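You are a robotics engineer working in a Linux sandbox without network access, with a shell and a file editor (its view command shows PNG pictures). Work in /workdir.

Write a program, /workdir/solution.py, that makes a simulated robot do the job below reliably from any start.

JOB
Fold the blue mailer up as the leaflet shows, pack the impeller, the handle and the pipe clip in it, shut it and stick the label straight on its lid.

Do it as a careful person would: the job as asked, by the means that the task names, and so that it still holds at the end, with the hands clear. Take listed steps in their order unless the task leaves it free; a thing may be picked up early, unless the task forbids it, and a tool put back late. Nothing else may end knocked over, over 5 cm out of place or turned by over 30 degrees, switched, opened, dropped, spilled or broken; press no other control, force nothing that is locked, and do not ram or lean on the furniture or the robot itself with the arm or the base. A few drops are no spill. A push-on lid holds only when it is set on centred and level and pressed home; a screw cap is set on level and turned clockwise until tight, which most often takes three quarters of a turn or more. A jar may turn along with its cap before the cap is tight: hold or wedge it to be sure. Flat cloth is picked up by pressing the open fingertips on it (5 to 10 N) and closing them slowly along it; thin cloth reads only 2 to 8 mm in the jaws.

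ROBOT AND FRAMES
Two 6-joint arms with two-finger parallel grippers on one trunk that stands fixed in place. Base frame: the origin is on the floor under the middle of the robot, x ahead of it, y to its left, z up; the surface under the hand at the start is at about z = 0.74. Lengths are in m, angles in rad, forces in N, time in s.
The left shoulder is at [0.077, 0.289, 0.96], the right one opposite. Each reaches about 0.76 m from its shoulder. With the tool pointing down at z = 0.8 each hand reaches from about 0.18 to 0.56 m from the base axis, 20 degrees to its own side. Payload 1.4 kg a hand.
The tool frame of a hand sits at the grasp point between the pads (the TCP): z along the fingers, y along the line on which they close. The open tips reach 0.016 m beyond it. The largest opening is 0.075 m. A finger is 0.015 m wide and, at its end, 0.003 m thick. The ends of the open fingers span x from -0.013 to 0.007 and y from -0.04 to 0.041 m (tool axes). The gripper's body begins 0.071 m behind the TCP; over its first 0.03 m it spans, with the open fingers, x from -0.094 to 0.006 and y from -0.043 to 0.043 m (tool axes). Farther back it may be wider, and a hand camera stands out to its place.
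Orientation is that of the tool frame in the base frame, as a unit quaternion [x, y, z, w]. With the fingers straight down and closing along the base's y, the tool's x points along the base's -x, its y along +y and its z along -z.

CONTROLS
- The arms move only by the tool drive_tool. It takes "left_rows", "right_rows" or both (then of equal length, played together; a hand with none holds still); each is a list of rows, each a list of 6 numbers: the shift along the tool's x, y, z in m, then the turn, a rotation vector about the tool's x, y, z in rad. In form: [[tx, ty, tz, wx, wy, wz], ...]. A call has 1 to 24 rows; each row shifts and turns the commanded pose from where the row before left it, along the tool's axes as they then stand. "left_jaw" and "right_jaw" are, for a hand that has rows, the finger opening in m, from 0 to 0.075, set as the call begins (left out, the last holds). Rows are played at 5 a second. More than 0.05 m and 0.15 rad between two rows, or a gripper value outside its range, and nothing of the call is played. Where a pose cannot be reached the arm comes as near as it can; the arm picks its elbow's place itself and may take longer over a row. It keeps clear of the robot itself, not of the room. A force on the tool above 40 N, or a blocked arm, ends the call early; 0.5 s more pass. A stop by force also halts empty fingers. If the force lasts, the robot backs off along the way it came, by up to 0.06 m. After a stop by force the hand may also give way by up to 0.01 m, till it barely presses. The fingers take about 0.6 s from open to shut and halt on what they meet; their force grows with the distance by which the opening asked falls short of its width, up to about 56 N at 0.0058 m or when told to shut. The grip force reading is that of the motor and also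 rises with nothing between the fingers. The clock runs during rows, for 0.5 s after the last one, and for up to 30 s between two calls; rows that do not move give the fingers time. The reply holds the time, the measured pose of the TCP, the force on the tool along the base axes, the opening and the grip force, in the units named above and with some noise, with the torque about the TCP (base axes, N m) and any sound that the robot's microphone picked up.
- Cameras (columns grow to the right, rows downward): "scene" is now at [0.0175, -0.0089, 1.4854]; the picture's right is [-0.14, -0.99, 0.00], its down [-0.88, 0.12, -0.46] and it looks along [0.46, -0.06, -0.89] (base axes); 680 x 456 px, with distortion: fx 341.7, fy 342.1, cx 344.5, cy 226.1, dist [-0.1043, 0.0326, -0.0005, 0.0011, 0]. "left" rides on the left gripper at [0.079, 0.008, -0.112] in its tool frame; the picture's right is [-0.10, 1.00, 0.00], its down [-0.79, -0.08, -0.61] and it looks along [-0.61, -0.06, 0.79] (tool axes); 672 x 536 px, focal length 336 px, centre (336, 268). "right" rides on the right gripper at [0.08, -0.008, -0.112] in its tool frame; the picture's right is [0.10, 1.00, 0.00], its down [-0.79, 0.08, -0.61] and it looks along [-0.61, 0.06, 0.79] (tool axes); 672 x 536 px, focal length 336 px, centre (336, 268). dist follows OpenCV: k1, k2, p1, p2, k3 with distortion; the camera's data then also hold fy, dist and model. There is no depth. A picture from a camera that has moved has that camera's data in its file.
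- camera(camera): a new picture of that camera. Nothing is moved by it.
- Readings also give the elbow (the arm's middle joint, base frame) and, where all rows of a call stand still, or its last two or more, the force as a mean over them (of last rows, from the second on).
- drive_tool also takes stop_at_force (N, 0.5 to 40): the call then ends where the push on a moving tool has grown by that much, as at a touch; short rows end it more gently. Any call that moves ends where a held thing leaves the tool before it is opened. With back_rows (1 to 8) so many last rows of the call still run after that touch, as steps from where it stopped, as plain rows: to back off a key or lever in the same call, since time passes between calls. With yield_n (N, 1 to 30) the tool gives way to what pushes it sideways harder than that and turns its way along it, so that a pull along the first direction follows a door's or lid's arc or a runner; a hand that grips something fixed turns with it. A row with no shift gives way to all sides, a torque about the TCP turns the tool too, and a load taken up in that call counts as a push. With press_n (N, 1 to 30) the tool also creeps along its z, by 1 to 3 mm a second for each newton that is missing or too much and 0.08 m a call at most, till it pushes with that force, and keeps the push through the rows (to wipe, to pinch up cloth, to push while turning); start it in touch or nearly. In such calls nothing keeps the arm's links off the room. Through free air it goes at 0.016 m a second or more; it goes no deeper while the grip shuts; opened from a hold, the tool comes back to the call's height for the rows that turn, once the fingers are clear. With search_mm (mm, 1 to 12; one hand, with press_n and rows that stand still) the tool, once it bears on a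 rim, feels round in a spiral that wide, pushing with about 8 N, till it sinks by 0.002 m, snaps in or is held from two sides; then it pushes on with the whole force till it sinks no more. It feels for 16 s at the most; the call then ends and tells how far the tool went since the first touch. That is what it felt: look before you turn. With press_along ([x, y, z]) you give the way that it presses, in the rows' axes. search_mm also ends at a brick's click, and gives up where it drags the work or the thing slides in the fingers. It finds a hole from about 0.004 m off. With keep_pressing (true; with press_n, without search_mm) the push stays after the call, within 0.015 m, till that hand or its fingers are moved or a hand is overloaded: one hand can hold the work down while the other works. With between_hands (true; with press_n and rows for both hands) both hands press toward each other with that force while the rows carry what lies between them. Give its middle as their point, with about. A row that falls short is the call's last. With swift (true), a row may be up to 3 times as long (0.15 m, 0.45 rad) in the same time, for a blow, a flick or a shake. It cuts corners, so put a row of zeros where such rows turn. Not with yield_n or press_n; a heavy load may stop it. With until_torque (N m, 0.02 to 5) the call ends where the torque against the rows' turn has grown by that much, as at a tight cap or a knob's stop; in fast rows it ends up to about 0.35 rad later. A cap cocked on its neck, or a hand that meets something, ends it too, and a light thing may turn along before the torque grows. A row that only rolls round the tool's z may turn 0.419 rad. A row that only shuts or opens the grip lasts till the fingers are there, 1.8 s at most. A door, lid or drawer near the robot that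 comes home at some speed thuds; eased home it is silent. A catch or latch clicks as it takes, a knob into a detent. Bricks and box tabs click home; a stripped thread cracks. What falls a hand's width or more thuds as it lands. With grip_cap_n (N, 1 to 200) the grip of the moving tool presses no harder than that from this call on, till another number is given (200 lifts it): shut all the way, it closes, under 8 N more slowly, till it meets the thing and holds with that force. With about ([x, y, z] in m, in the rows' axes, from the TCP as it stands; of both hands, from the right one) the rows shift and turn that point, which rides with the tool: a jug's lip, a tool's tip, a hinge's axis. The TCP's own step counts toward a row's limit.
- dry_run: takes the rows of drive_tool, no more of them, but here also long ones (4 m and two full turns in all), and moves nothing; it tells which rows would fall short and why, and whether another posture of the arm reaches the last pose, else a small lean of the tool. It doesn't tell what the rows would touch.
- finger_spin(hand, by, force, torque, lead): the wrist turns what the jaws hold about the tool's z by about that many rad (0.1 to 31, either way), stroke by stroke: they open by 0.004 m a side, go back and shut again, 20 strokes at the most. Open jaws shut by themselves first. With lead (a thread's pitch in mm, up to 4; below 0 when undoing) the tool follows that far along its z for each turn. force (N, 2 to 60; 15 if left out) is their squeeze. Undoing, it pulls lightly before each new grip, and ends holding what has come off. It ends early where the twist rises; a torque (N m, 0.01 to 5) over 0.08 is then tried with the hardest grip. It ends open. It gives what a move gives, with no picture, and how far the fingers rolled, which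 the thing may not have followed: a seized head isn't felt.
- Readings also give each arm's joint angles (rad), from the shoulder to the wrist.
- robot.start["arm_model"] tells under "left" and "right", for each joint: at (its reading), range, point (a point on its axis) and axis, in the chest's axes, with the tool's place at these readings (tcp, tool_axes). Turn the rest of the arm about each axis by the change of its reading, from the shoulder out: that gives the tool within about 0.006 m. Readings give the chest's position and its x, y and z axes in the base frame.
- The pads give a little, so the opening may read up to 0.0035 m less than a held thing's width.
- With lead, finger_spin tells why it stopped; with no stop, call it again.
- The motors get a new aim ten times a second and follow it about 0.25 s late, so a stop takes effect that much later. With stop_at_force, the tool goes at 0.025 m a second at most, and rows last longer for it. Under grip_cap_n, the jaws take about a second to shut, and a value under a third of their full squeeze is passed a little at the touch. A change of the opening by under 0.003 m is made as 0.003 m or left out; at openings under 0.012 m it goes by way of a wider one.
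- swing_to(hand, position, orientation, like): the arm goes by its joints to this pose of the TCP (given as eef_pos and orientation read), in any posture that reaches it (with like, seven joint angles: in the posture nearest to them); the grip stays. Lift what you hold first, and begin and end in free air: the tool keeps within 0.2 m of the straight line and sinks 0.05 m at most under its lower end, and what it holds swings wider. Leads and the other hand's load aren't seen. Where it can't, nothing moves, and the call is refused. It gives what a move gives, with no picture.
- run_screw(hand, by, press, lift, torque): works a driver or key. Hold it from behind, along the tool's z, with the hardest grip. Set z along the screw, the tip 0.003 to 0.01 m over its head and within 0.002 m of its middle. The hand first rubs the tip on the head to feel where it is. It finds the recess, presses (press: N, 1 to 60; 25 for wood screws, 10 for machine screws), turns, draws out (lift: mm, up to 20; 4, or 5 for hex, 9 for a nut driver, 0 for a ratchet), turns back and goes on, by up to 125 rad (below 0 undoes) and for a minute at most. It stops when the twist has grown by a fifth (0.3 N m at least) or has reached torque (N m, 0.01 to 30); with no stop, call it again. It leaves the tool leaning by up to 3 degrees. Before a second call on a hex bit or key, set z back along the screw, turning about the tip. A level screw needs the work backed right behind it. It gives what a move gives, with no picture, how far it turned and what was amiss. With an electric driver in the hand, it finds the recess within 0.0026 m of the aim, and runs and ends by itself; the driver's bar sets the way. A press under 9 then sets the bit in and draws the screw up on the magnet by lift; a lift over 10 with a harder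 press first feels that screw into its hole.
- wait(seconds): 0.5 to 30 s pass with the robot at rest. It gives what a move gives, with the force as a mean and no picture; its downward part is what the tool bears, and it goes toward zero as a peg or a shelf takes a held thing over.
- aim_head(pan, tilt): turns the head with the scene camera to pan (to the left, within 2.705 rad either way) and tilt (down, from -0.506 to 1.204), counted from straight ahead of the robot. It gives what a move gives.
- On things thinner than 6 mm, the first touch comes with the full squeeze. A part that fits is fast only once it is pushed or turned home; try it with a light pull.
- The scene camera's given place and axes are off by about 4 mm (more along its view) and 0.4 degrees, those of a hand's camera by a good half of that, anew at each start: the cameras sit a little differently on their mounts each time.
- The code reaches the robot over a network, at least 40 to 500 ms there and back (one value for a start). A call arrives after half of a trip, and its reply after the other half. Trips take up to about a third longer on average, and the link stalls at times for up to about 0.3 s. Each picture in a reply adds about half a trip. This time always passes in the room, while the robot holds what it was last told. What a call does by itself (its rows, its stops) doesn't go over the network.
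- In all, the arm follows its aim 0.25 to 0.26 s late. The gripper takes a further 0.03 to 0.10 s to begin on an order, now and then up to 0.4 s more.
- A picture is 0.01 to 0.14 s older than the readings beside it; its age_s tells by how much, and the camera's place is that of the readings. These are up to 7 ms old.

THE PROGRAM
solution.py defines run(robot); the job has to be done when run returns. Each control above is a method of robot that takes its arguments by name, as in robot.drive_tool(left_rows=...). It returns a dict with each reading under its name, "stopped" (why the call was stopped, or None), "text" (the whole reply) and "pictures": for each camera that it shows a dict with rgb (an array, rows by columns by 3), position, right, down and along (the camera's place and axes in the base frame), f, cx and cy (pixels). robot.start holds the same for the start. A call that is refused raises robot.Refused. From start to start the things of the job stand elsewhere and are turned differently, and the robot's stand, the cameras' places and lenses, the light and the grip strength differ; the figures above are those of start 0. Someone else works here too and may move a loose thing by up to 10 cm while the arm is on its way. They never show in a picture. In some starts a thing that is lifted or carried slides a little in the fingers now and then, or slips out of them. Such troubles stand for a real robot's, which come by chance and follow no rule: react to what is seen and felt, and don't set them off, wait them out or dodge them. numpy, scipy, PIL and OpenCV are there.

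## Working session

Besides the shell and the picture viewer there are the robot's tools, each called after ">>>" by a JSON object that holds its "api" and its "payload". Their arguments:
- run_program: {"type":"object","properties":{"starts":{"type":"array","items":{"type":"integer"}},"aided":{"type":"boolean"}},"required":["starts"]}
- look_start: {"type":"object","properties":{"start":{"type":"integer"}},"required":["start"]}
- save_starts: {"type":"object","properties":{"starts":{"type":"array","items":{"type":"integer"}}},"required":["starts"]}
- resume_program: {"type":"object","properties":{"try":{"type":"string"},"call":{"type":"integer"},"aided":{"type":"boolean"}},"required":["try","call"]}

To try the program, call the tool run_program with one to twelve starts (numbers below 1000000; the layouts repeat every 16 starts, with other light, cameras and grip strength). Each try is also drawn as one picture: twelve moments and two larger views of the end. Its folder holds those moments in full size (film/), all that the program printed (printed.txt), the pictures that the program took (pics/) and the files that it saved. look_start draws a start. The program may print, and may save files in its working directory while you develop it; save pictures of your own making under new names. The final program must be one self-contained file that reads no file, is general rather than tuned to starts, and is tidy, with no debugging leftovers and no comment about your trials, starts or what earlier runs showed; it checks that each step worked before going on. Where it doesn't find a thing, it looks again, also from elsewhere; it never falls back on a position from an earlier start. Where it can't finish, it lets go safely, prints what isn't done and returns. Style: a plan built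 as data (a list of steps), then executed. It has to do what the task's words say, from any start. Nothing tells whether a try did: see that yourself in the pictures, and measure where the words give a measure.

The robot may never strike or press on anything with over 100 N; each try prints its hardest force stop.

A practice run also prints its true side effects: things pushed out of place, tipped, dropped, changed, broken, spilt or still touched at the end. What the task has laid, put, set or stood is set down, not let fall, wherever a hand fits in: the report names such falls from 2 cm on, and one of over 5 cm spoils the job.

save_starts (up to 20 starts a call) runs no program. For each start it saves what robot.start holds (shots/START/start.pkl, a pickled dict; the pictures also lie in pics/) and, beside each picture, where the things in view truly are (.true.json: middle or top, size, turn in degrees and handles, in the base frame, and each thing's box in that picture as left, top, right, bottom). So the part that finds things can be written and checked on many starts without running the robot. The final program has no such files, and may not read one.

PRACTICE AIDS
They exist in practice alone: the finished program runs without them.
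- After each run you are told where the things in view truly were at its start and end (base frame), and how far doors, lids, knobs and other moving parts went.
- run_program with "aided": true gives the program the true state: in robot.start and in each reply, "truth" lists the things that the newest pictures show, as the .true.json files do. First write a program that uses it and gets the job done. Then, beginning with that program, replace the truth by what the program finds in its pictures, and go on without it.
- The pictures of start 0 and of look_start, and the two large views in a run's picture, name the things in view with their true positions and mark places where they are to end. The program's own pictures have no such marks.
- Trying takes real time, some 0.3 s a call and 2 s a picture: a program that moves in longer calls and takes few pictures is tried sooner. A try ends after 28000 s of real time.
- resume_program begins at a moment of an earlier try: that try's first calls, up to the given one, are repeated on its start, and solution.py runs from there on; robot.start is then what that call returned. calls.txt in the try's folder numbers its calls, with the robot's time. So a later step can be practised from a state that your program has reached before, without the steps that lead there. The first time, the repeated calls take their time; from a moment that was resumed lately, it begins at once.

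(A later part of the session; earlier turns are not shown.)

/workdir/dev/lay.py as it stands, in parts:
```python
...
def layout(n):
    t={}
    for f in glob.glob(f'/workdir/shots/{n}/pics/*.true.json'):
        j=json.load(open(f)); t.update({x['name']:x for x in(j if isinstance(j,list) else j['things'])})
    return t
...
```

```bash
cd /workdir/src; ls -la . x ../dev; cat x/x6.py x/x4.py x/com.py mk.py; cat mock.py; cat sh.py rect.py
```

```text
.:
total 100
drwxr-xr-x 3 agent agent  4096 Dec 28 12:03 .
drwxr-xr-x 9 agent agent  4096 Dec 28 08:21 ..
-rw-r--r-- 1 agent agent  2066 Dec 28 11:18 a_geom.py
-rw-r--r-- 1 agent agent  5820 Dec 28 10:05 b_arm.py
-rw-r--r-- 1 agent agent  4471 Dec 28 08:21 c_model.py
-rw-r--r-- 1 agent agent 12252 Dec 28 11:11 d_track.py
-rw-r--r-- 1 agent agent  4366 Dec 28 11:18 e_rig.py
-rw-r--r-- 1 agent agent 16620 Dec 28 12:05 f_fold.py
-rwxr-xr-x 1 agent agent   690 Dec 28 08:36 mk.py
-rw-r--r-- 1 agent agent  4106 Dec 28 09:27 mock.py
-rwxr-xr-x 1 agent agent  1379 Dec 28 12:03 rect.py
-rwxr-xr-x 1 agent agent  1255 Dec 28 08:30 sh.py
drwxr-xr-x 2 agent agent  4096 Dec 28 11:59 x
-rw-r--r-- 1 agent agent  4190 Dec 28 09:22 z_dev.py

../dev:
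total 152
drwxr-xr-x 2 agent agent 4096 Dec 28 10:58 .
drwxr-xr-x 9 agent agent 4096 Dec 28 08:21 ..
-rw-r--r-- 1 agent agent 1002 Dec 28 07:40 an4.py
-rw-r--r-- 1 agent agent 1908 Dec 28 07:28 base0.py
-rw-r--r-- 1 agent agent 1303 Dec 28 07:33 blank.py
-rwxr-xr-x 1 agent agent  290 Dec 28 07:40 build.sh
-rw-r--r-- 1 agent agent  791 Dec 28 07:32 camu.py
-rw-r--r-- 1 agent agent 1594 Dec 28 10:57 dp.py
-rw-r--r-- 1 agent agent 1031 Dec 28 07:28 e1.py
-rw-r--r-- 1 agent agent 1114 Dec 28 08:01 e10.py
-rw-r--r-- 1 agent agent 1493 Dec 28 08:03 e11.py
-rw-r--r-- 1 agent agent 1311 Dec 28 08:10 e12.py
-rw-r--r-- 1 agent agent 1570 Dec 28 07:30 e2.py
-rw-r--r-- 1 agent agent 1205 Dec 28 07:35 e3.py
-rw-r--r-- 1 agent agent  974 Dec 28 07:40 e4.py
-rw-r--r-- 1 agent agent 1032 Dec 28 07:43 e5.py
-rw-r--r-- 1 agent agent 1421 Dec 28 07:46 e6.py
-rw-r--r-- 1 agent agent 1443 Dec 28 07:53 e7.py
-rw-r--r-- 1 agent agent  275 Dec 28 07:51 e8.py
-rw-r--r-- 1 agent agent 1522 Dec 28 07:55 e9.py
-rw-r--r-- 1 agent agent 2978 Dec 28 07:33 fit0.py
-rw-r--r-- 1 agent agent  925 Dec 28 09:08 flex.py
-rw-r--r-- 1 agent agent  741 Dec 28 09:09 flex2.py
-rw-r--r-- 1 agent agent 5871 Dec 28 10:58 g2.py
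-rw-r--r-- 1 agent agent 6568 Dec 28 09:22 geo.py
-rw-r--r-- 1 agent agent 1551 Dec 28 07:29 kin0.py
-rw-r--r-- 1 agent agent 1838 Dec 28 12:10 lay.py
-rw-r--r-- 1 agent agent 6600 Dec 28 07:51 lib1.py
-rw-r--r-- 1 agent agent  219 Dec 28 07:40 main.py
-rw-r--r-- 1 agent agent  709 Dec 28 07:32 mont.py
-rw-r--r-- 1 agent agent  577 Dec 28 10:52 p1.py
-rw-r--r-- 1 agent agent  364 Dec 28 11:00 p2.py
-rw-r--r-- 1 agent agent  688 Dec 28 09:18 t1.py
-rw-r--r-- 1 agent agent  502 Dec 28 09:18 t2.py

x:
total 36
drwxr-xr-x 2 agent agent 4096 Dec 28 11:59 .
drwxr-xr-x 3 agent agent 4096 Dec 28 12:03 ..
-rw-r--r-- 1 agent agent 1724 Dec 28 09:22 com.py
-rw-r--r-- 1 agent agent 3800 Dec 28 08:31 x1.py
-rw-r--r-- 1 agent agent 2407 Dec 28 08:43 x2.py
-rw-r--r-- 1 agent agent 1915 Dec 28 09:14 x3.py
-rw-r--r-- 1 agent agent  504 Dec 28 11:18 x4.py
-rw-r--r-- 1 agent agent 1475 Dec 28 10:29 x5.py
-rw-r--r-- 1 agent agent 2407 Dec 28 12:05 x6.py
def carry_box(rig,hand,dx,dy):
    g=rig.arms[hand].goal; t0=rig.arms[hand].tip
    rig.move(hand,pose((dx*MM,dy*MM,0))@g,step=8,force=-2*UP,settle=1)
    rig.move(hand,rig.arms[hand].goal,force=-4*UP)
    rig.mailer.x[:2]+=(rig.arms[hand].tip-t0)[:2,3]; rig.mailer.shaken(4,2); rig.look(hand); rig.look('scene'); rig.show('carried',hand)
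def t3(rig,hand):
    wipe_wall(rig,hand,((57, 48, 26, 4), (56, 38, 14, 4), (50, 34, 2, 4), (40, 32, 0, 3.5), (28, 30, 0, 3), (20, 30, 0, 2.5), (19, 30, 0, 2)))
def t3b(rig,hand):
    for cap in (24,32):
        try: rig.move(hand, rig.arms[hand].tip, jaw=0, grip_cap_n=cap, force=rig.along(0, -SIGN[hand], 1), rest=9)
        except Slipped: pass
        rig.call("camera", camera=hand); rig.show(f"close {cap}", hand)
        if rig.arms[hand].jaw<0.012: break
    for down in (3,10,16,22):
        try: rig.move(hand, raised(rig.arms[hand].tip,-2), jaw=0, grip_cap_n=4, force=-down * UP, rest=5)
        except Slipped: pass
        rig.call("camera", camera=hand); rig.show(f"drag {down}", hand)
def t4(rig,hand):
    rig.move(hand, rig.arms[hand].tip, grip_cap_n=200, jaw=30)
    leave_wall(rig, hand)
def t5(rig,hand):
    for n,a in (('right outer',90),('right top',70),('right inner',109),('back',85),('right front ear',90),('right back ear',90)): rig.mailer.expect(n,a,2)
    P=lambda z: rig.spot(hand,0,83,z,90,20,-15)
    rig.move(hand,[P(150),P(105)],jaw=0,settle=1); rig.look(hand)
    rig.move(hand,P(78),settle=2)
    for f in (4,10,16,22):
        rig.move(hand,P(72),force=-f*UP)
        rig.call("camera", camera=hand); rig.show(f"press {f}", hand)
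    print(rig.call('wait',seconds=1.0)['text'])
    rig.move(hand,P(72),force=-2*UP); rig.move(hand,P(120))
    rig.call("camera", camera=hand); rig.show(f"off", hand)
    rig.move(hand,rig.spot(hand,0,170,170,0,10,20))
    g=rig.arms['left'].goal
    rig.move('left',g,jaw=30,rest=3); rig.move('left',g@pose((0,0,-0.06)))
    rig.move('left',rig.spot('left',0,-20,90,90,10,0),jaw=60)
    rig.call("camera", camera='left'); rig.show(f"free", hand)
def away(rig,h): rig.move(h,rig.spot(h,-60,150,170,45,20,0)); rig.move(h,rig.spot(h,-20,220,190,0,10,20))
DEV=[(stop,)]*6+[(away,'right'),(hold_front,'left',38),(carry_box,'left',0,62),(fold_ear,'right','back'),(carry_box,'left',10,28),(fold_ear,'right','front'),(right_back,'right'),(curl_wall,'right'),(t3,'right'),(t3b,'right'),(t4,'right'),(stop,)]
def seed(rig):
    rig.call('camera',camera='scene'); rig.reseed()
def off(rig):
    for n,a in (('left front ear',89),('left back ear',92),('back',69)): rig.mailer.expect(n,a,1.5)
    rig.move('left',rig.spot('left',-20,170,110,90,40,0))
DEV=[(init,),(slide,0.425,0.02,1),(hold,'right',135,10,(60,30,0)),(lift_lid,'left'),(raise_back,'left'),(raise_front,'right'),(hold_front,'right'),(fold_ear,'left','back'),(fold_ear,'left','front'),(curl_wall,'left'),(right_back,'left'),(lock_wall,'left'),(stop,)]
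def init(rig):
    rig.reseed(True)
    for h in HANDS: park(rig,h)
    rig.look('scene')
def both(rig,targets,forces,n,jaw=None):
    rig.play({h:rig.arms[h].commands(targets[h],[np.array(forces[h],float)]*len(targets[h])) for h in targets},2,{})
def slide(rig,x,y,yaw,pts=((0,125),(0,-125))):
    F0=rig.mailer.x[:3].copy(); F1=np.array([x,y,yaw*DEG]); P=dict(zip(HANDS,pts)); R={h:aim(h,75,12,0) for h in HANDS}
    def at(h,t,z=3):
        f=F0+(F1-F0)*t; return pose(carry(pose((*f[:2],TABLE),turn((0,0,f[2]))),np.array([*P[h],z])*MM),R[h])
    for h in HANDS:
        rig.move(h,[at(h,0,120),at(h,0,50)],jaw=0); rig.look(h); rig.move(h,at(h,0,10),settle=1); rig.move(h,at(h,0),step=3,force=(0,0,-8))
    n=int(max(np.linalg.norm((at(h,1)-at(h,0))[:3,3]) for h in HANDS)/0.008)+2
    pull={h:np.r_[3*(at(h,1)-at(h,0))[:2,3]/np.linalg.norm((at(h,1)-at(h,0))[:2,3]),-8] for h in HANDS}
    start={h:(rig.arms[h].tip-at(h,0))[:3,3]*(1,1,0) for h in HANDS}; rig.show('start',*HANDS)
    both(rig,{h:[pose(start[h])@at(h,t) for t in np.linspace(0,1,n)[1:]] for h in HANDS},pull,n); rig.show('slid',*HANDS)
    shift=dict(start)
    for _ in range(1):
        err={h:((at(h,1)-rig.arms[h].tip)[:3,3]+start[h])*(1,1,0) for h in HANDS}; shift={h:shift[h]+err[h] for h in HANDS}
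        both(rig,{h:[pose(shift[h])@at(h,1)] for h in HANDS},pull,1); rig.show(f'slid',*HANDS)
    rig.mailer.x[:3]=F0+0.85*(F1-F0); rig.mailer.shaken(12,3)
    both(rig,{h:[rig.arms[h].tip] for h in HANDS},{h:(0,0,-3) for h in HANDS},1)
    both(rig,{h:[pose((0,0,z))@rig.arms[h].goal for z in(0.005,0.015,0.04,0.07,0.11,0.15)] for h in HANDS},{h:(0,0,0) for h in HANDS},1)
    for h in HANDS: park(rig,h)
    rig.look('scene'); rig.show('placed')
#!/usr/bin/env python3
"mk.py exp.py [run stage]: build a dev solution, optionally resuming at a stage of an earlier run"
import sys,glob,zlib,base64,pickle,os,py_compile
os.chdir('/workdir/src'); s=''.join(open(f).read() for f in sorted(glob.glob('[a-y]_*.py')))+open('z_dev.py').read()+open('x/com.py').read()+open(sys.argv[1]).read()
r='None'
if len(sys.argv)>2:
    d=glob.glob(f'../runs/{int(sys.argv[2]):03d}_*')[0]; b=open(f'{d}/ck{sys.argv[3]}.pkl','rb').read(); r=repr(base64.b64encode(zlib.compress(b)))
    print('resume',os.path.basename(d),pickle.loads(b)[1]['rig']['n'])
open('../solution.py','w').write(s+f'\nRESUME={r}\n'); py_compile.compile('../solution.py',doraise=True)
"kinematic stand-in for the robot: catches exceptions, unreachable poses and keep-clear hits. usage: mock.py start"
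import sys,os,pickle,json,glob,io,contextlib
sys.path[:0]=['/workdir','/workdir/dev']; os.chdir('/workdir/dev'); import geo
os.makedirs('/tmp/mock',exist_ok=True); os.chdir('/tmp/mock')
import solution as S, numpy as np
import g2; os.chdir('/tmp/mock')
S.Tracker.find=lambda t,v,n,lo,hi:(t.expect(n,t.angle(n),0.5),99)[1]
class Mock:
    class Refused(Exception): pass
    def __init__(s,n):
        s.start=pickle.load(open(f'/workdir/shots/{n}/start.pkl','rb')); t={}
        for f in glob.glob(f'/workdir/shots/{n}/pics/*.true.json'):
            j=json.load(open(f)); t.update({x['name']:x for x in(j if isinstance(j,list) else j['things'])})
        s.start['truth']=list(t.values()); s.said=set()
        s.X={h:S.inverse(S.Arm(h,s.start).chain(S.Arm(h,s.start).q)[0])@S.View(h,s.start['pictures'][h]).told for h in S.HANDS}
    def attach(s,rig):
        s.rig=rig; rig.seed=False; s.q={h:a.q for h,a in rig.arms.items()}; s.jaw={h:a.jaw for h,a in rig.arms.items()}
        cm=S.Arm.commands
        def commands(arm,path,forces):
            q=arm.wanted; out=cm(arm,path,forces); o=rig.arms[S.OTHER[arm.hand]]; B=geo.full(o.hand,o.goal,o.wanted,o.jaw)
            for M,qc in list(zip(path,out))[::2]+[(path[-1],out[-1])]:
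                C=geo.full(arm.hand,arm.chain(qc)[0]@S.TIP,qc,arm.jaw); Bc=geo.full(o.hand,o.chain(o.sent)[0]@S.TIP,o.sent,o.jaw)
                q=arm.solve(M,q); A=geo.full(arm.hand,M,q,arm.jaw); l=geo.hand(arm.hand,arm.jaw)[1]; n=len(l)
                fr=rig.mailer.poses; hc=g2.handclear(arm.hand,M,s.jaw[arm.hand] if s.nj is None else s.nj,fr); hc.pop('plate'); hc.pop('table'); hc.update({'L'+k:d.min() for k,d in g2.pd(fr,A[n:]).items()})
                for k,v,lim in(*[(k,v,0.003) for k,v in hc.items()],('cplate',geo.plate(C[:n,:3]).min(),0.010),('clink',(geo.plate(C[n:,:3])-C[n:,3]).min(),0.018),('carm',geo.armarm(C[::2],Bc[::2]),0.015),('plate',geo.plate(A[:n,:3]).min(),0.008),('arm',geo.armarm(A[::2],B[::2]),0.015),('table',A[:n][l>1,2].min()-0.74,0.008),('joint',geo.margin(arm.hand,q)/10,0.007)):
                    if v<lim: s.warn(rig,arm.hand,k,v,M)
            return out
        S.Arm.commands=commands; mv=S.Rig.move
        def move(r,h,*a,**k):
            s.nj=k['jaw']/1000 if k.get('jaw') is not None else None; return mv(r,h,*a,**k)
        S.Rig.move=move
    nj=None; W={}
    def warn(s,rig,h,k,v,M):
        key=(rig.stage,h,k); p=S.carry(S.inverse(rig.mailer.frame),M[:3,3])*1e3; w=s.W.setdefault(key,[9,None,rig.n,rig.n]); w[3]=rig.n
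        if v<w[0]: w[:2]=v,p
    def reply(s):
        r=dict(stopped=None,text='',t=0)
        for h,a in s.rig.arms.items():
            q=np.zeros(7); q[S.JOINTS]=s.q[h]; r.update({h+'_joint angles':q,h+'_eef_pos':a.chain(s.q[h])[0][:3,3],h+'_force':[0,0,0],h+'_gripper_width':s.jaw[h],h+'_grasp_force':0})
        return r
    def drive_tool(s,**k):
        for h in S.HANDS:
            if h+'_rows' in k:
                R=np.array(k[h+'_rows']); assert len(R)<=24 and np.linalg.norm(R[:,:3],axis=1).max()<0.05 and np.linalg.norm(R[:,3:],axis=1).max()<0.15
                s.q[h]=s.rig.arms[h].wanted; s.jaw[h]=k.get(h+'_jaw',s.jaw[h])
        return s.reply()
    def wait(s,seconds): return s.reply()
    def aim_head(s,pan,tilt): return s.reply()
    def camera(s,camera):
        p=dict(s.start['pictures'][camera]); p['rgb']=p['rgb']*0+120
        if camera in S.HANDS:
            M=s.rig.arms[camera].chain(s.q[camera])[0]@s.X[camera]; p.update(position=M[:3,3],right=M[:3,0],down=M[:3,1],along=M[:3,2])
        return dict(stopped=None,text='',pictures={camera:p})
o=io.StringIO()
with contextlib.redirect_stdout(o): S.run(Mock(int(sys.argv[1])))
for l in o.getvalue().split('\n'):
    if l.startswith('EXC') or len(sys.argv)>2: print(l)
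    elif l.startswith('=='):
        k=int(l.split()[1]); w=[f"{h[0]}:{n} {v[0]*1e3:.0f}@{v[2]}-{v[3]}({v[1][0]:.0f},{v[1][1]:.0f},{v[1][2]:.0f})" for (st,h,n),v in Mock.W.items() if st==k]
        print(l.split(' t=')[0][:50],*w)
#!/usr/bin/env python3
"sh.py run cols scale n...: montage of looks with the model's outline as it was before (red) and after (green) a refit"
import sys,glob,pickle,cv2,numpy as np
sys.path.insert(0,'/workdir'); import solution as S
d=glob.glob(f'/workdir/runs/{int(sys.argv[1]):03d}_*')[0]; cols=int(sys.argv[2]); sc=float(sys.argv[3]); ims=[]
for n in sys.argv[4:]:
    plain=n.endswith('p'); n=int(n.rstrip('p')); c,pic,st,fresh=pickle.load(open(f'{d}/look{n:03d}.pkl','rb')); k=S.restore(st).mailer
    v=S.View(c,pic); k.prepare(v); im=cv2.resize(np.asarray(pic['rgb'])[:,:,::-1],None,fx=sc,fy=sc,interpolation=cv2.INTER_AREA if sc<1 else cv2.INTER_CUBIC)
    if not plain:
        for p in k.outline(v)[2]: cv2.circle(im,tuple(map(int,(p+0.5)*sc)),0,(0,0,255),-1)
        k.fit(v)
        for p in k.outline(v)[2]: cv2.circle(im,tuple(map(int,(p+0.5)*sc)),1,(0,255,0),-1)
    if c!='scene': im=im[::-1,::-1].copy()
    elif 0: pass
    cv2.putText(im,f'{n} {c}',(3,14),0,0.5,(0,255,255),1); ims.append(im)
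H=max(i.shape[0] for i in ims);W=max(i.shape[1] for i in ims)
g=np.zeros((H*((len(ims)+cols-1)//cols),W*cols,3),np.uint8)
for k,i in enumerate(ims): g[k//cols*H:k//cols*H+i.shape[0],k%cols*W:k%cols*W+i.shape[1]]=i
cv2.imwrite('/tmp/m.png',g)
#!/usr/bin/env python3
"rect.py run n x0 x1 y0 y1 z scale: rectify a look onto a plane of the mailer frame"
import sys,glob,pickle,cv2,numpy as np
sys.path.insert(0,'/workdir'); import solution as S
def rect(run,n,x0,x1,y0,y1,z,sc):
    d=glob.glob(f'/workdir/runs/{run:03d}_*')[0]; c,pic,st,fresh=pickle.load(open(f'{d}/look{n:03d}.pkl','rb')); k=S.restore(st).mailer
    v=S.View(c,pic); k.prepare(v); k.fit(v)
    X,Y=np.meshgrid(np.arange(x0,x1,1/sc),np.arange(y1,y0,-1/sc)); p=v.project(S.carry(k.frame,np.c_[X.ravel(),Y.ravel(),X.ravel()*0+z]/1000)).astype(np.float32)
    im=cv2.remap(np.asarray(pic['rgb'])[:,:,::-1],p[:,0].reshape(X.shape),p[:,1].reshape(X.shape),cv2.INTER_CUBIC); im=np.clip(im*1.7,0,255).astype(np.uint8)
    for y in range(int(y0),int(y1)):
        if y%5==0: cv2.line(im,(0,int((y1-y)*sc)),(12,int((y1-y)*sc)),(0,255,255),1); cv2.putText(im,str(y),(14,int((y1-y)*sc)+4),0,0.35,(0,255,255),1)
    for x in range(int(x0),int(x1)):
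        if x%10==0: cv2.line(im,(int((x-x0)*sc),0),(int((x-x0)*sc),8),(0,255,255),1); cv2.putText(im,str(x),(int((x-x0)*sc),18),0,0.35,(0,255,255),1)
    cv2.putText(im,f'{run} {n} {c} eye{np.round(S.carry(S.inverse(k.frame),v.eye)*1e3)}',(60,34),0,0.4,(0,255,0),1); return im
if __name__=='__main__':
    a=sys.argv; cv2.imwrite('/tmp/m.png',np.vstack([rect(*map(int,r.split(':')),*map(float,a[1:7])) for r in a[7:]]))
```

```bash
cd /workdir/dev; cat geo.py; cat g2.py; cat lay.py
```

```text
"offline geometry: hand cloud, mailer panels, clearances, wireframe views"
import pickle,cv2
from kin0 import *
exec(open('lib1.py').read().split('class Arm')[0])
S0=pickle.load(open('/workdir/shots/0/start.pkl','rb')); K={h:Kin(S0['arm_model'][h]) for h in('left','right')}
def boxpts(lo,hi,d=0.012):
    g=[np.linspace(a,b,max(2,int((b-a)/d)+1)) for a,b in zip(lo,hi)]; P=np.array(np.meshgrid(*g)).reshape(3,-1).T
    return P[((P==lo)|(P==hi)).any(1)]
import functools
@functools.cache
def hand(h,jaw=0):
    "points in the tip frame, labels 0 tip end,1 finger,2 body,3 camera"
    o=[];l=[]
    for d in np.r_[0:0.02:0.004,0.02:0.072:0.008]:
        x0=max(-0.094,-0.003-1.25*d); 
        for x in np.linspace(x0,0.007,max(3,int((0.007-x0)/0.006))):
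            th=0.003+0.27*d
            for y in(jaw/2,jaw/2+th):
                for s in(1,-1): o.append([x,s*y,0.016-d]); l.append(0 if d<0.022 else 1)
    B=[boxpts([-0.094,-0.043,-0.088],[0.006,0.043,-0.066])]
    a=np.arange(16)*np.pi/8; B.append(np.array([[-0.044+0.03*np.cos(t),0.03*np.sin(t),z] for t in a for z in np.arange(-0.1,-0.16,-0.012)]))
    cy=0.008 if h=='left' else -0.008; C=boxpts([-0.021,-0.021,-0.025],[0.021,0.021,0.002])@ry(-37.7).T+[0.079,cy,-0.112]
    C=np.vstack([C,np.linspace([0.0,cy,-0.13],[0.075,cy,-0.13],8)])
    B=np.vstack(B); return np.vstack([o,B,C])-TIP,np.r_[l,[2]*len(B),[3]*len(C)]
def links(h,q):
    p,R,Pj,A=K[h].fk(q,True); o=[]
    for a,b,r in((Pj[1],Pj[2],0.04),(Pj[2],Pj[3],0.035),(Pj[3],Pj[4],0.035),(Pj[4],Pj[5],0.032)):
        o+=[[*x,r] for x in np.linspace(a,b,max(2,int(np.linalg.norm(b-a)/0.03)))]
    o+=[[*(Pj[4]+A[4]*t),0.036] for t in(-0.022,0.022)]+[[*(Pj[3]+A[3]*t),0.038] for t in(-0.03,0.03)]
    return np.array(o)
def ik(h,M,q=None):
    M=M@T(-TIP); best=None
    d=M[:2,3]-[0.06,0.3 if h=='left' else -0.3]
    for q0 in([] if q is None else [q])+[[-np.arctan2(d[1],d[0]),0.5,1.5,1.0,1.57,r] for r in(0,1.5,-1.5)]:
        q1,e=K[h].ik(M[:3,3],M[:3,:3],q0)
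        if best is None or e<best[1]: best=(q1,e)
        if e<1e-4: break
    return best
def margin(h,q): return np.minimum(q-K[h].rng[:,0],K[h].rng[:,1]-q).min()
# panels: name: (parent, hinge point, hinge axis, outline mm)
def _panels():
    o={'base':(None,None,None,[(-56.5,-88.4),(56.5,-88.4),(56.5,88.4),(-56.5,88.4)]),
    'front':('base',(-56.5,0),(0,1),[(-56.5,-85),(-56.5,85),(-124,85),(-124,10),(-116,6),(-114,0),(-116,-6),(-124,-10),(-124,-85)]),
    'back':('base',(56.5,0),(0,-1),[(56.5,-85),(124.5,-85),(124.5,85),(56.5,85)]),
    'lid':('back',(124.5,0),(0,-1),[(124.5,-77.5),(234.3,-77.5),(234.3,77.5),(124.5,77.5)]),
    'tuck':('lid',(234.3,0),(0,-1),[(234.3,-72.6),(276,-72.6),(290,-66.7),(295.8,-52.6),(295.8,52.6),(290,66.7),(276,72.6),(234.3,72.6)])}
    for s,n in((1,'L'),(-1,'R')):
        m=lambda p:[(x,s*y) for x,y in p]; ear=[(60,85),(121,85),(121,111),(106,137),(60,137)]
        o['outer'+n]=('base',(0,s*88.4),(s,0),m([(-58,88.4),(58,88.4),(58,156.5),(-58,156.5)]))
        o['top'+n]=('outer'+n,(0,s*156.5),(s,0),m([(-54,156.5),(54,156.5),(54,163.2),(-54,163.2)]))
        o['inner'+n]=('top'+n,(0,s*163.2),(s,0),m([(-53.7,163.2),(53.7,163.2),(51,228.5),(-51,228.5)]))
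        o['fear'+n]=('front',(0,s*85),(s,0),m([(-x,y) for x,y in ear])); o['bear'+n]=('back',(0,s*85),(s,0),m(ear))
        o['wing'+n]=('lid',(0,s*77.5),(s,0),m([(126,77.5),(226.6,77.5),(207,135.7),(172,135.7),(153,120),(137,101)]))
    return o
PAN=_panels()
def pframes(ang,F=np.eye(4)):
    o={}
    for n,(par,p,a,_) in PAN.items():
        if par is None: o[n]=F@T((0,0,0.0015)); continue
        p=np.array([*p,0])/1000; o[n]=o[par]@T(p,rotv(np.array([*a,0])*ang.get(n,0)*D))@T(-p)
    return o
def pdist(n,M,Pw):
    Q=(Pw-M[:3,3])@M[:3,:3]; V=np.array(PAN[n][3])/1000; E=np.roll(V,-1,0)-V; d=Q[:,None,:2]-V
    t=np.clip((d*E).sum(2)/(E*E).sum(1),0,1); e=np.linalg.norm(d-t[...,None]*E,axis=2).min(1)
    cr=((V[:,1]>Q[:,None,1])!=(V[:,1]+E[:,1]>Q[:,None,1]))&(d[...,0]<E[:,0]*d[...,1]/np.where(E[:,1]==0,1e-9,E[:,1]))
    return np.hypot(np.where(cr.sum(1)%2,0,e),Q[:,2])-0.0015
def cloud(h,M,jaw=0):
    P,l=hand(h,jaw); return P@M[:3,:3].T+M[:3,3],l
def plate(P): return np.hypot(np.maximum(P[:,0]-0.16,0),np.maximum(P[:,2]-0.848,0))
def armarm(A,B):
    from scipy.spatial.distance import cdist
    return (cdist(A[:,:3],B[:,:3])-A[:,3:]-B[:,3]).min()
def full(h,M,q,jaw=0):
    P,l=cloud(h,M,jaw); return np.vstack([np.c_[P,np.zeros(len(P))],links(h,q)])
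def check(F,ang,hands,tag='',draw=None,quiet=False):
    "hands: {h:(pose in mailer frame,jaw)}"
    fr=pframes(ang,F); s=tag; A={}; worst=1
    for h,(M,jaw) in hands.items():
        M=F@M; q,e=ik(h,M); P,l=cloud(h,M,jaw); A[h]=full(h,M,q,jaw); Lk=links(h,q)
        ds={n:min(pdist(n,fr[n],P[l>0]).min(),(pdist(n,fr[n],Lk[:,:3])-Lk[:,3]).min()) for n in PAN}
        s+=f" |{h[0]} {'IK!%.3f'%e if e>1e-3 else 'm%.2f'%margin(h,q)} pl{plate(P).min()*1e3:.0f} tb{(P[l>1,2].min()-0.74)*1e3:.0f} "+' '.join(f'{n}{d*1e3:.0f}' for n,d in ds.items() if d<0.010)
    if len(A)==2: s+=f" |aa{armarm(*A.values())*1e3:.0f}"
    if not quiet: print(s)
    if draw is not None: draw.append(view(F,fr,A,tag))
def view(F,fr,A,tag,sc=900):
    ims=[]
    for u,v in(([0,-1,0],[-1,0,0]),([0,-1,0],[0,0,-1]),([1,0,0],[0,0,-1])):
        im=np.full((380 if v[0] else 270,520,3),255,np.uint8); f=lambda P:np.int32(np.c_[(P-F[:3,3])@u*sc+260,(P-F[:3,3])@v*sc+255])
        for n,M in fr.items(): cv2.polylines(im,[f(np.c_[np.array(PAN[n][3])/1000,np.zeros(len(PAN[n][3]))]@M[:3,:3].T+M[:3,3])],True,(200,80,0),1)
        for (h,a) in A.items():
            for p,r in zip(f(a[:,:3]),a[:,3]): cv2.circle(im,tuple(map(int,p)),int(r*sc),(0,0,200) if h=='left' else (0,130,0),1)
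        cv2.putText(im,tag,(3,12),0,0.45,(0,0,0),1); ims.append(im)
    return np.vstack(ims)
def Pm(x,y,z,R): return T(np.array([x,y,z])/1000,R)
if __name__=='__main__':
    import re
    R=pickle.load(open('../runs/017_start14/res.pkl','rb')); out=[]
    for r in R:
        m=re.search(r'\(row (\d+): ([^;]*); short by ([\d.]+) m',r[-1])
        if not m or 'would meet' not in m[2]: continue
        k,s=int(m[1]),float(m[3])
        if r[0]=='plate': out.append(round(plate(cloud('right',T((0.32-0.01*(k-2)+s,-0.1,r[1]),ori(*r[2])))[0]).min()*1e3))
        else:
            M=T((r[4],-0.15+0.01*(k-2)-s,0.8),ori(*r[3])); ML=T(*K['left'].fk(r[1]))@T(TIP)
            out.append(('a',round(1e3*armarm(full('right',M,ik('right',M)[0]),full('left',ML,r[1])))))
    print([o for o in out if type(o)!=tuple]);print([o[1] for o in out if type(o)==tuple])
"clearance checks in the terms of solution.py"
import sys,os; sys.path[:0]=['/workdir','/workdir/dev']; os.chdir('/workdir/dev')
import geo,numpy as np,cv2,solution as S
from solution import aim,pose,about,sin,cos
def P(x,y,z,R): return pose(np.array([x,y,z])/1000,R)
def F(x=0.35,y=0.02,yaw=0): return pose((x,y,0.74),about('z',yaw))
def save(d): cv2.imwrite('/tmp/m.png',np.hstack(d))
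check=geo.check
import itertools
ARM={h:S.Arm(h,geo.S0) for h in S.HANDS}
def pd(fr,Pw,skip=()):
    "min distance of points to each convex panel (approx outside corners)"
    o={}
    for n,M in fr.items():
        if n in skip: continue
        p=S.PANELS[n]; Q=(Pw[:,:3]-M[:3,3])@M[:3,:3]; e=np.maximum((Q@p.normals.T-p.reach).max(1),0)
        o[n]=(np.hypot(e,Q[:,2])-0.0015-(Pw[:,3] if Pw.shape[1]>3 else 0))
    return o
NAME={''.join(w[0] for w in n.split()) if ' ' in n else n:n for n in S.CREASES}
def frames(Fm,ang):
    a={NAME[k]:v for k,v in ang.items()}
    return S.panel_poses(Fm,[a.get(n,0)*S.DEG for n in S.CREASES])
def iks(h,M,q=None):
    a=ARM[h]; d=M[:2,3]-[0.06,0.3*S.SIGN[h]]
    for q0 in([] if q is None else [q])+[np.array([-np.arctan2(d[1],d[0]),0.5,1.5,1.0,1.57,r]) for r in(0,1.4,-1.4)]:
        r=solve(a,M,q0)
        if r is not None: return r
def solve(a,target,q):
    w=np.array([1,1,1,.2,.2,.2]); last=9
    for k in range(25):
        m,jac=a.jacobian(q,S.TIP); miss=w*np.r_[target[:3,3]-m[:3,3],cv2.Rodrigues(target[:3,:3]@m[:3,:3].T)[0].ravel()]; e=np.linalg.norm(miss)
        if e<3e-4: return q
        if k>5 and e>0.93*last: return None
        last=e; jac=w[:,None]*jac; st=np.linalg.solve(jac.T@jac+1e-4*np.eye(6),jac.T@miss)
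        q=np.clip(q+st*min(1,0.6/np.abs(st).max()),*(a.limits+[0.03,-0.03]).T)
def handclear(h,M,jaw,fr,extra=None):
    Pw,l=geo.cloud(h,M,jaw); Q=Pw[l>0]; ll=l[l>0]; out={'plate':geo.plate(Pw).min()-0.012,'table':Pw[l>1,2].min()-0.743}
    dep=((M[:3,3]-Q)@M[:3,2]); k=np.where(ll==1,np.clip(0.07/np.maximum(dep,0.02),1,3),1)
    for n,d in pd(fr,Q).items(): out[n]=(d*k).min()
    if TIPS[0]: Z=Pw[l==0]; Z=Z[(M[:3,3]-Z)@M[:3,2]>0.007]; out['tip']=min(d.min() for d in pd(fr,Z).values())*6+0.006
    c=S.carry(M,np.array([-0.03,0,-0.09]))
    if (S.first_hit(fr,c,Q[ll>1][::3])<1).any() or any((S.first_hit(fr,S.carry(M,np.array([0,sg*jaw/2,0.0])),Q[(ll==1)&(sg*((Q-M[:3,3])@M[:3,1])>0)][::2])<1).any() for sg in(1,-1)): out['cross']=-0.02
    if extra: out['x']=extra(Pw)
    return out
def body(h,M,jaw,q=None):
    q=iks(h,M,q); return (None,None) if q is None else (q,geo.full(h,M,q,jaw))
FORCE=[0]; TIPS=[0]
def score(h,Fm,samples,R,others=None,floor=-1,extra=None):
    worst=(1,''); Ms=[Fm@P(*s[0],R) for s in samples]; frs=[s[3] for s in samples]
    for M,s,fr in zip(Ms,samples,frs):
        worst=min(worst,*[(v,k) for k,v in handclear(h,M,s[2]/1000,fr,extra).items()])
        if worst[0]<floor: return worst
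    q=None
    for i,(M,s,fr) in enumerate(zip(Ms,samples,frs)):
        q=iks(h,M,q)
        if q is None: return(-1,'ik')
        L=geo.links(h,q); worst=min(worst,(geo.margin(h,q)/10-0.003,'joint'),(geo.plate(L[:,:3]).min()-0.045,'lplate'),*[(d.min(),'L'+n) for n,d in pd(fr,L).items()])
        if FORCE[0]:
            a=ARM[h]; qc=q+a.jacobian(q,S.TIP)[1][:3].T@np.array([0,0,-FORCE[0]])/S.STIFFNESS; C=geo.full(h,a.chain(qc)[0]@S.TIP,qc,s[2]/1000)
            worst=min(worst,((geo.plate(C[:,:3])-C[:,3]).min()-0.013,'cplate'))
        if others is not None:
            A=geo.full(h,M,q,s[2]/1000)
            for B in others: worst=min(worst,(geo.armarm(A[::2],B[::2])-0.015,'arm'))
        if worst[0]<floor: return worst
    return worst
def best(h,Fms,samples,others=None,H=range(-90,181,22),L=range(-30,71,14),Sd=range(-70,81,15),top=4,tag='',extra=None):
    "samples: (xyz, angles, jaw); others: list of (pose in mailer frame, jaw mm) of the other hand"
    Fms=Fms if isinstance(Fms,list) else [Fms]
    pre=[]
    for Fm in Fms:
        ob=None
        if others:
            ob=[body(S.OTHER[h],Fm@M,j/1000)[1] for M,j in others]
            if any(b is None for b in ob): print(tag,'other hand unreachable'); return
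        pre.append((Fm,[(*s,frames(Fm,s[1])) for s in samples],ob))
    def sc(o,floor):
        w=(1,'')
        for Fm,ss,ob in pre:
            w=min(w,score(h,Fm,ss,aim(h,*o),ob,floor,extra))
            if w[0]<floor: break
        return w
    res=[]; floor=-0.012
    G=list(itertools.product(H,L,Sd)); np.random.default_rng(0).shuffle(G)
    for o in G:
        w=sc(o,floor)
        if w[0]>=floor: res.append((w,tuple(o))); res.sort(reverse=True); floor=max(floor,res[min(len(res)-1,25)][0][0] if len(res)>25 else -1)
    out=[]
    for w,o in res:
        if any(np.linalg.norm(S.turn_of(aim(h,*o).T@aim(h,*p)))<0.6 for _,p in out): continue
        for st in(8,4):
            for _ in range(6):
                c=[tuple(np.add(o,st*sg*np.eye(3,dtype=int)[k])) for k in range(3) for sg in(1,-1)]
                c=[p for p in c if min(H)<=p[0]<=max(H) and min(L)<=p[1]<=max(L) and min(Sd)<=p[2]<=max(Sd)]
                w2,o2=max((sc(p,w[0]),p) for p in c)
                if w2[0]<=w[0]+1e-4: break
                w,o=w2,o2
        out.append((w,o))
        if len(out)>=top: break
    print(tag,' | '.join(f'{tuple(map(int,o))} {w[0]*1e3:.0f} {w[1]}' for w,o in sorted(out,reverse=True)),flush=True)
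def rate(h,Fm,samples,o,others=None):
    ob=[body(S.OTHER[h],Fm@M,j/1000)[1] for M,j in others] if others else None
    w=score(h,Fm,[(*s,frames(Fm,s[1])) for s in samples],aim(h,*o) if len(np.shape(o))==1 else o,ob); return f'{w[0]*1e3:.0f} {w[1]}'
def onback(a,r,y,off=5): return (56.5+r*cos(a)+off*sin(a),y,1.5+r*sin(a)-off*cos(a))
def onfront(a,r,y,off=4): return (-56.5-r*cos(a)-off*sin(a),y,1.5+r*sin(a)-off*cos(a))
def onear(end,side,a,r=38,z=40,off=5): return (end*(56.5+off*cos(a)-r*sin(a)),side*(85+r*cos(a)+off*sin(a)),z)
import json,glob,numpy as np,cv2
def layout(n):
    t={}
    for f in glob.glob(f'/workdir/shots/{n}/pics/*.true.json'):
        j=json.load(open(f)); t.update({x['name']:x for x in(j if isinstance(j,list) else j['things'])})
    return t
def rectc(c,size,yaw):
    a=np.radians(yaw); R=np.array([[np.cos(a),-np.sin(a)],[np.sin(a),np.cos(a)]])
    return np.array(c[:2])+np.array([(-1,-1),(1,-1),(1,1),(-1,1)])*np.array(size[:2])/2@R.T
def feeder(t):
    l=t['label']; a=np.radians(l['yaw']+90); c=np.array(l['centre'][:2])+0.0375*np.array([np.cos(a),np.sin(a)])
    return c,l['yaw']+90
if __name__=='__main__':
    import sys; sys.path.insert(0,'/workdir'); import solution as S
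    g=[]
    for n in range(16):
        t=layout(n); c,y=feeder(t); F=rectc(c,(0.12,0.118),y); print(n,np.round(c*1e3),y,'edge',round(F[:,1].max()*1e3),'at x',round(F[F[:,1].argmax(),0]*1e3),[ (k,t[k]['size']) for k in ('label','label feeder','impeller','handle','pipe clip') if n==11])
        im=np.full((260,400,3),255,np.uint8); f=lambda P:np.int32(np.c_[200-np.array(P)[:,1]*340,290-np.array(P)[:,0]*340])
        for v in np.arange(-0.5,0.8,0.1): cv2.polylines(im,[f([(v,-1),(v,1)]),f([(-1,v),(1,v)])],False,(225,225,225) if abs(v-0.4)>0.01 and abs(v)>0.01 else (150,150,150))
        cv2.fillPoly(im,[f(F)],(60,60,60))
        for k,col in(('label',(200,200,200)),('impeller',(0,120,255)),('handle',(0,220,220)),('pipe clip',(160,160,160))): cv2.fillPoly(im,[f(rectc(t[k]['centre'],t[k]['size'],t[k]['yaw']))],col)
        m=t['blue mailer']; Fm=S.pose((*m['centre'][:2],0),S.about('z',m['yaw']+90))
        for p in S.PANELS.values(): cv2.polylines(im,[f(S.carry(Fm,p.corners))],True,(200,80,0))
        cv2.putText(im,str(n),(3,15),0,0.5,(0,0,0)); g.append(im)
    cv2.imwrite('/tmp/m.png',np.vstack([np.hstack(g[i:i+4]) for i in range(0,16,4)]))
```

```bash
cd /workdir; cat runs/057_start11/printed.txt | head -60; ls runs/057_start11; tail -5 runs/057_start11/calls.txt; grep -h "heard" runs/*/printed.txt | sed 's/.*heard/heard/' | sort | uniq -c
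```

```text
== 14 t3 right @214 t=438.4
stroke 57 48 [ 1.2 -0.1 -3.6] #216 r:[ -6.  -59.8  73.5] F[-1 -5  3] j48 box(408,105,-5) back=82 front=90 rbe=90 rfe=90 ri=14 ro=90 rt=66
stroke 56 38 [ 2.1 -0.2 -6.1] #218 r:[ -5.5 -61.1  64.8] F[-3 -7  5] j39 box(408,106,-5) back=82 front=90 rbe=90 rfe=90 ri=31 ro=90 rt=75
  !! 219 stopped in row 6 (right hand): the held thing left the tool; the commanded pose is now the measured one ['stopped in row 6 (right hand): the held thing left the tool; the commanded pose is now the measured one']
stroke 40 32 [ 2.5 -0.3 -5.8] #221 r:[  5.6 -63.   39.5] F[-3 -6  5] j31 box(409,107,-5) back=84 front=90 rbe=90 rfe=90 ri=59 ro=90 rt=89
stroke 28 30 [ 3.8 -0.4 -4.2] #223 r:[ 12.3 -64.1  25.3] F[ 0 -2  5] j29 box(410,107,-5) back=84 front=89 lid=4 rbe=90 rfe=90 ri=68 ro=90 rt=91
stroke 20 30 [ 5.1 -0.5 -2.8] #225 r:[ 17.9 -65.5  17.7] F[-2 -1  5] j29 box(410,107,-5) back=84 front=89 rbe=90 rfe=90 ri=70 ro=90 rt=91
stroke 19 30 [ 6.1 -0.6 -2.2] #227 r:[ 18.3 -65.6  17.9] F[-3 -4  3] j29 box(411,107,-5) back=84 front=89 rbe=90 rfe=90 ri=70 ro=90 rt=91
== 15 t3b right @227 t=454.0
close 24 #229 r:[ 16.7 -65.1  20.9] F[ 3 -1  0] j21 box(411,108,-5,t1) back=84 front=90 rbe=90 rfe=90 ri=88 ro=90 rt=80
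close 32 #231 r:[ 17.1 -69.4  22.3] F[ 2  0 -2] j9 box(411,110,-5,t1) back=84 front=91 rbe=90 rfe=90 ri=110 ro=90 rt=70
drag 3 #233 r:[ 18.  -72.   20.9] F[2 4 3] j9 box(411,109,-5,t1) back=84 front=91 rbe=90 rfe=90 ri=110 ro=90 rt=70
drag 10 #235 r:[ 16.3 -72.4  17.7] F[ 1  2 12] j9 box(411,109,-5,t1) back=84 front=91 rbe=90 rfe=90 ri=107 ro=90 rt=73
drag 16 #237 r:[ 12.6 -72.4  12.7] F[ 2  2 18] j10 box(410,110,-4) back=84 front=90 rbe=90 rfe=90 ri=100 ro=90 rt=80
  !! 238 None ['heard: click, click']
drag 22 #239 r:[ 11.2 -73.5  10.4] F[ 1  3 24] j10 box(410,110,-4) back=87 front=90 rbe=90 rfe=90 ri=100 ro=90 rt=81
== 16 t4 right @239 t=470.1
left #243 r:[  -5.9 -164.1  121.1] F[ 2  2 -2] j75 box(409,108,-4) back=88 front=90 lbe=-5 lw=22 rfe=90 ro=90 rt=82
== 17 stop @243 t=478.4
calls.txt
ck14.pkl
ck15.pkl
ck16.pkl
ck17.pkl
film
film.png
pics
printed.txt
solution.py
239 470.3 s camera
240 472.2 s drive_tool
241 474.4 s drive_tool
242 478.4 s drive_tool
243 478.6 s camera
      1 heard: click, click']
```

```bash
cd /workdir; cat runs/051_start11/printed.txt | head -70; python3 - <<'E'
import sys; sys.path.insert(0,'dev')
import lay
t=lay.layout(11)
for k,v in t.items(): print(k,{a:b for a,b in v.items() if a!='name'})
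E
```

```text
== 11 t1 @232 t=452.2
stroke 56 46 #237 l:[-5.3 63.3 64.1] F[-2  2  2] j46 box(394,19,-7) back=84 front=91 lbe=90 lfe=90 li=70 lo=90 lt=33 lw=16 lid=4
stroke 52 38 #239 l:[-12.2  67.9  46.4] F[-3  2  2] j38 box(394,18,-7) back=84 front=91 lbe=89 lfe=89 li=92 lo=86 lt=45 lw=16 lid=4
stroke 44 34 #241 l:[-18.2  70.9  30.3] F[-2  1  3] j32 box(394,18,-7) back=84 front=91 lbe=89 lfe=89 li=106 lo=88 lt=49 lw=16 rbe=-5
stroke 35 26 #243 l:[-20.5  73.4  21.2] F[ 0 -1  4] j26 box(394,18,-7) back=84 front=91 lbe=89 lfe=90 li=111 lo=89 lt=52 lw=16 rbe=-5
stroke 29 17 #245 l:[-17.1  78.1  17.9] F[ 0 -2  3] j16 box(394,18,-7) back=84 front=91 lbe=90 lfe=90 li=118 lo=90 lt=54 lw=16 rbe=-5
stroke 30 10 #247 l:[-12.9  81.5  23.2] F[ 1 -2  1] j11 box(395,19,-7) back=84 front=91 lbe=90 lfe=90 li=121 lo=90 lt=57 lw=16 rbe=-5
== 12 t2 @248 t=475.5
released #250 l:[-13.5  83.2  22.4] F[ 2 -2  0] j9 box(394,20,-8) back=84 front=91 lbe=90 lfe=90 li=120 lo=90 lt=60 lw=16 rbe=-5
  arc 86 now 87 b-2 shift[ 5.4 -0.9  4. ] #254 r:[ 67.9 -60.5  92.8] F[ 4  1 -3] j0 box(393,22,-9) back=84 front=91 lbe=90 lfe=90 li=120 lo=90 lt=60 lw=16 lid=5 rbe=-5 rw=5
push 86 #255 l:[-14.2  84.7  22.2] F[ 1 -2  1] j9 box(393,22,-9) back=84 front=91 lbe=90 lfe=90 li=120 lo=90 lt=60 lw=16 lid=5 rbe=-5 rw=5
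  arc 90 now 91 b-3 shift[1.8 0.8 1.8] #256 r:[ 60.1 -61.4  92.5] F[ 4  0 -4] j0 box(391,22,-10) back=84 front=91 lbe=90 lfe=90 li=119 lo=90 lt=60 lw=16 lid=7 rbe=-5 rw=7
push 90 #257 l:[-14.6  84.9  22.2] F[ 1 -2  0] j9 box(391,22,-10) back=84 front=91 lbe=90 lfe=90 li=119 lo=90 lt=60 lw=16 lid=7 rbe=-5 rw=7
  arc 93 now 93 b-3 shift[-0.1  1.4  2. ] #258 r:[ 58.  -62.   92.3] F[ 5  0 -3] j0 box(390,22,-10) back=84 front=91 lbe=90 lfe=90 li=119 lo=90 lt=60 lw=16 lid=7 rbe=-5 rw=6
push 93 #259 l:[-14.8  84.9  22.1] F[ 1 -1  0] j9 box(390,22,-10) back=84 front=91 lbe=90 lfe=90 li=119 lo=90 lt=60 lw=16 lid=7 rbe=-5 rw=6
  arc 96 now 95 b-2 shift[-2.9  3.9  3.4] #261 r:[ 54.5 -62.4  92.8] F[ 6 -1 -3] j0 box(388,23,-11) back=85 front=91 lbe=90 lfe=90 li=119 lo=90 lt=61 lw=16 lid=8 rbe=-5 rw=6
push 96 #262 l:[-15.3  85.1  22.2] F[ 1 -1  0] j9 box(388,23,-11) back=85 front=91 lbe=90 lfe=90 li=119 lo=90 lt=61 lw=16 lid=8 rbe=-5 rw=6
  arc 99 now 98 b-1 shift[-6.7  6.3  4. ] #265 r:[ 49.5 -62.3  93.7] F[ 6 -3 -3] j0 box(385,23,-12) back=85 front=90 lbe=90 lfe=90 li=119 lo=90 lt=61 lw=16 lid=8 rbe=-5 rw=6
push 99 #266 l:[-16.3  85.8  22.1] F[0 0 0] j9 box(385,23,-12) back=85 front=90 lbe=90 lfe=90 li=119 lo=90 lt=61 lw=16 lid=8 rbe=-5 rw=6
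back #268 l:[-16.4  85.9  22. ] F[ 1 -1  0] j9 box(388,23,-10) back=85 front=90 lbe=90 lfe=90 li=119 lo=90 lt=61 lw=16 lid=5 rbe=-5
== 13 t3 @268 t=508.7
drag 10 #270 l:[-17.9  86.2  18.8] F[-7  0 22] j9 box(388,23,-10) back=85 front=90 lbe=90 lfe=90 li=119 lo=90 lt=61 lw=16 lid=5 rbe=-5
drag 16 #272 l:[-20.5  87.1  14. ] F[-6  1 27] j9 box(389,23,-10) back=85 front=90 lbe=90 lfe=90 li=118 lo=90 lt=62 lw=16 lid=5 rbe=-5
left #276 l:[ -5.5 162.1 121.2] F[ 0 -1 -3] j75 box(399,9,-12) back=80 lbe=90 lfe=87 li=62 lo=40 lt=29 lw=16 lid=4 rbe=-5
== 14 stop @276 t=521.8
blue mailer {'centre': [0.256, 0.042, 0.741], 'size': [0.176, 0.113, 0.003], 'yaw': -98.0, 'tilt': 0, 'foot_top_z': [0.74, 0.743]}
impeller {'centre': [0.341, 0.363, 0.748], 'size': [0.053, 0.053, 0.016], 'yaw': -130.0, 'tilt': 0, 'foot_top_z': [0.74, 0.756], 'box': [110, 235, 165, 281]}
blue mailer inside {'top': [0.26, 0.042, 0.743], 'size': [0.132, 0.086], 'yaw': -98.0}
handle {'centre': [0.527, 0.298, 0.748], 'size': [0.095, 0.03, 0.016], 'yaw': 97.0, 'tilt': 0, 'foot_top_z': [0.74, 0.756], 'box': [113, 359, 131, 380]}
pipe clip {'centre': [0.423, 0.427, 0.748], 'size': [0.054, 0.04, 0.016], 'yaw': 170.0, 'tilt': 0, 'foot_top_z': [0.74, 0.756]}
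label {'centre': [0.232, -0.3, 0.815], 'size': [0.1, 0.091, 0.0], 'yaw': -119.0, 'tilt': 0, 'foot_top_z': [0.814, 0.816]}
label feeder {'centre': [0.264, -0.319, 0.777], 'size': [0.12, 0.118, 0.075], 'yaw': -119.0, 'tilt': 0, 'foot_top_z': [0.74, 0.815]}
blue mailer right lid wing {'centre': [0.419, -0.084, 0.741], 'handles': [[0.426, -0.111, 0.741]], 'moves': 'turns', 'axis': [-0.99, 0.14, 0.0], 'pivot': [0.421, -0.059, 0.741], 'now': 0.0, 'shut_open': [90.0, 0.0]}
blue mailer right inner wall {'centre': [0.228, -0.152, 0.741], 'handles': [[0.225, -0.178, 0.741]], 'moves': 'turns', 'axis': [-0.99, 0.14, 0.0], 'pivot': [0.233, -0.119, 0.741], 'now': 0.0, 'shut_open': [90.0, 0.0]}
blue mailer right back ear {'centre': [0.329, -0.079, 0.741], 'handles': [[0.322, -0.098, 0.741]], 'moves': 'turns', 'axis': [-0.99, 0.14, 0.0], 'pivot': [0.334, -0.054, 0.741], 'now': 0.0, 'shut_open': [90.0, 0.0]}
blue mailer right wall top {'centre': [0.234, -0.116, 0.741], 'moves': 'turns', 'axis': [-0.99, 0.14, 0.0], 'pivot': [0.234, -0.112, 0.741], 'now': 0.0, 'shut_open': [90.0, 0.0]}
blue mailer right outer wall {'centre': [0.239, -0.079, 0.741], 'moves': 'turns', 'axis': [-0.99, 0.14, 0.0], 'pivot': [0.244, -0.045, 0.741], 'now': -0.0, 'shut_open': [90.0, 0.0]}
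blue mailer lid {'centre': [0.434, 0.017, 0.741], 'moves': 'turns', 'axis': [-0.14, -0.99, 0.0], 'pivot': [0.379, 0.025, 0.741], 'now': -0.0, 'shut_open': [90.0, 0.0]}
blue mailer tuck flap {'centre': [0.518, 0.006, 0.741], 'handles': [[0.54, 0.002, 0.741]], 'moves': 'turns', 'axis': [-0.14, -0.99, 0.0], 'pivot': [0.488, 0.01, 0.741], 'now': -0.0, 'shut_open': [90.0, 0.0], 'box': [0, 365, 11, 386]}
blue mailer back wall {'centre': [0.346, 0.03, 0.741], 'moves': 'turns', 'axis': [-0.14, -0.99, 0.0], 'pivot': [0.312, 0.035, 0.741], 'now': -0.0, 'shut_open': [90.0, 0.0]}
blue mailer left inner wall {'centre': [0.283, 0.237, 0.741], 'handles': [[0.287, 0.263, 0.741]], 'moves': 'turns', 'axis': [0.99, -0.14, 0.0], 'pivot': [0.279, 0.204, 0.741], 'now': 0.0, 'shut_open': [90.0, 0.0], 'box': [0, 172, 56, 260]}
```

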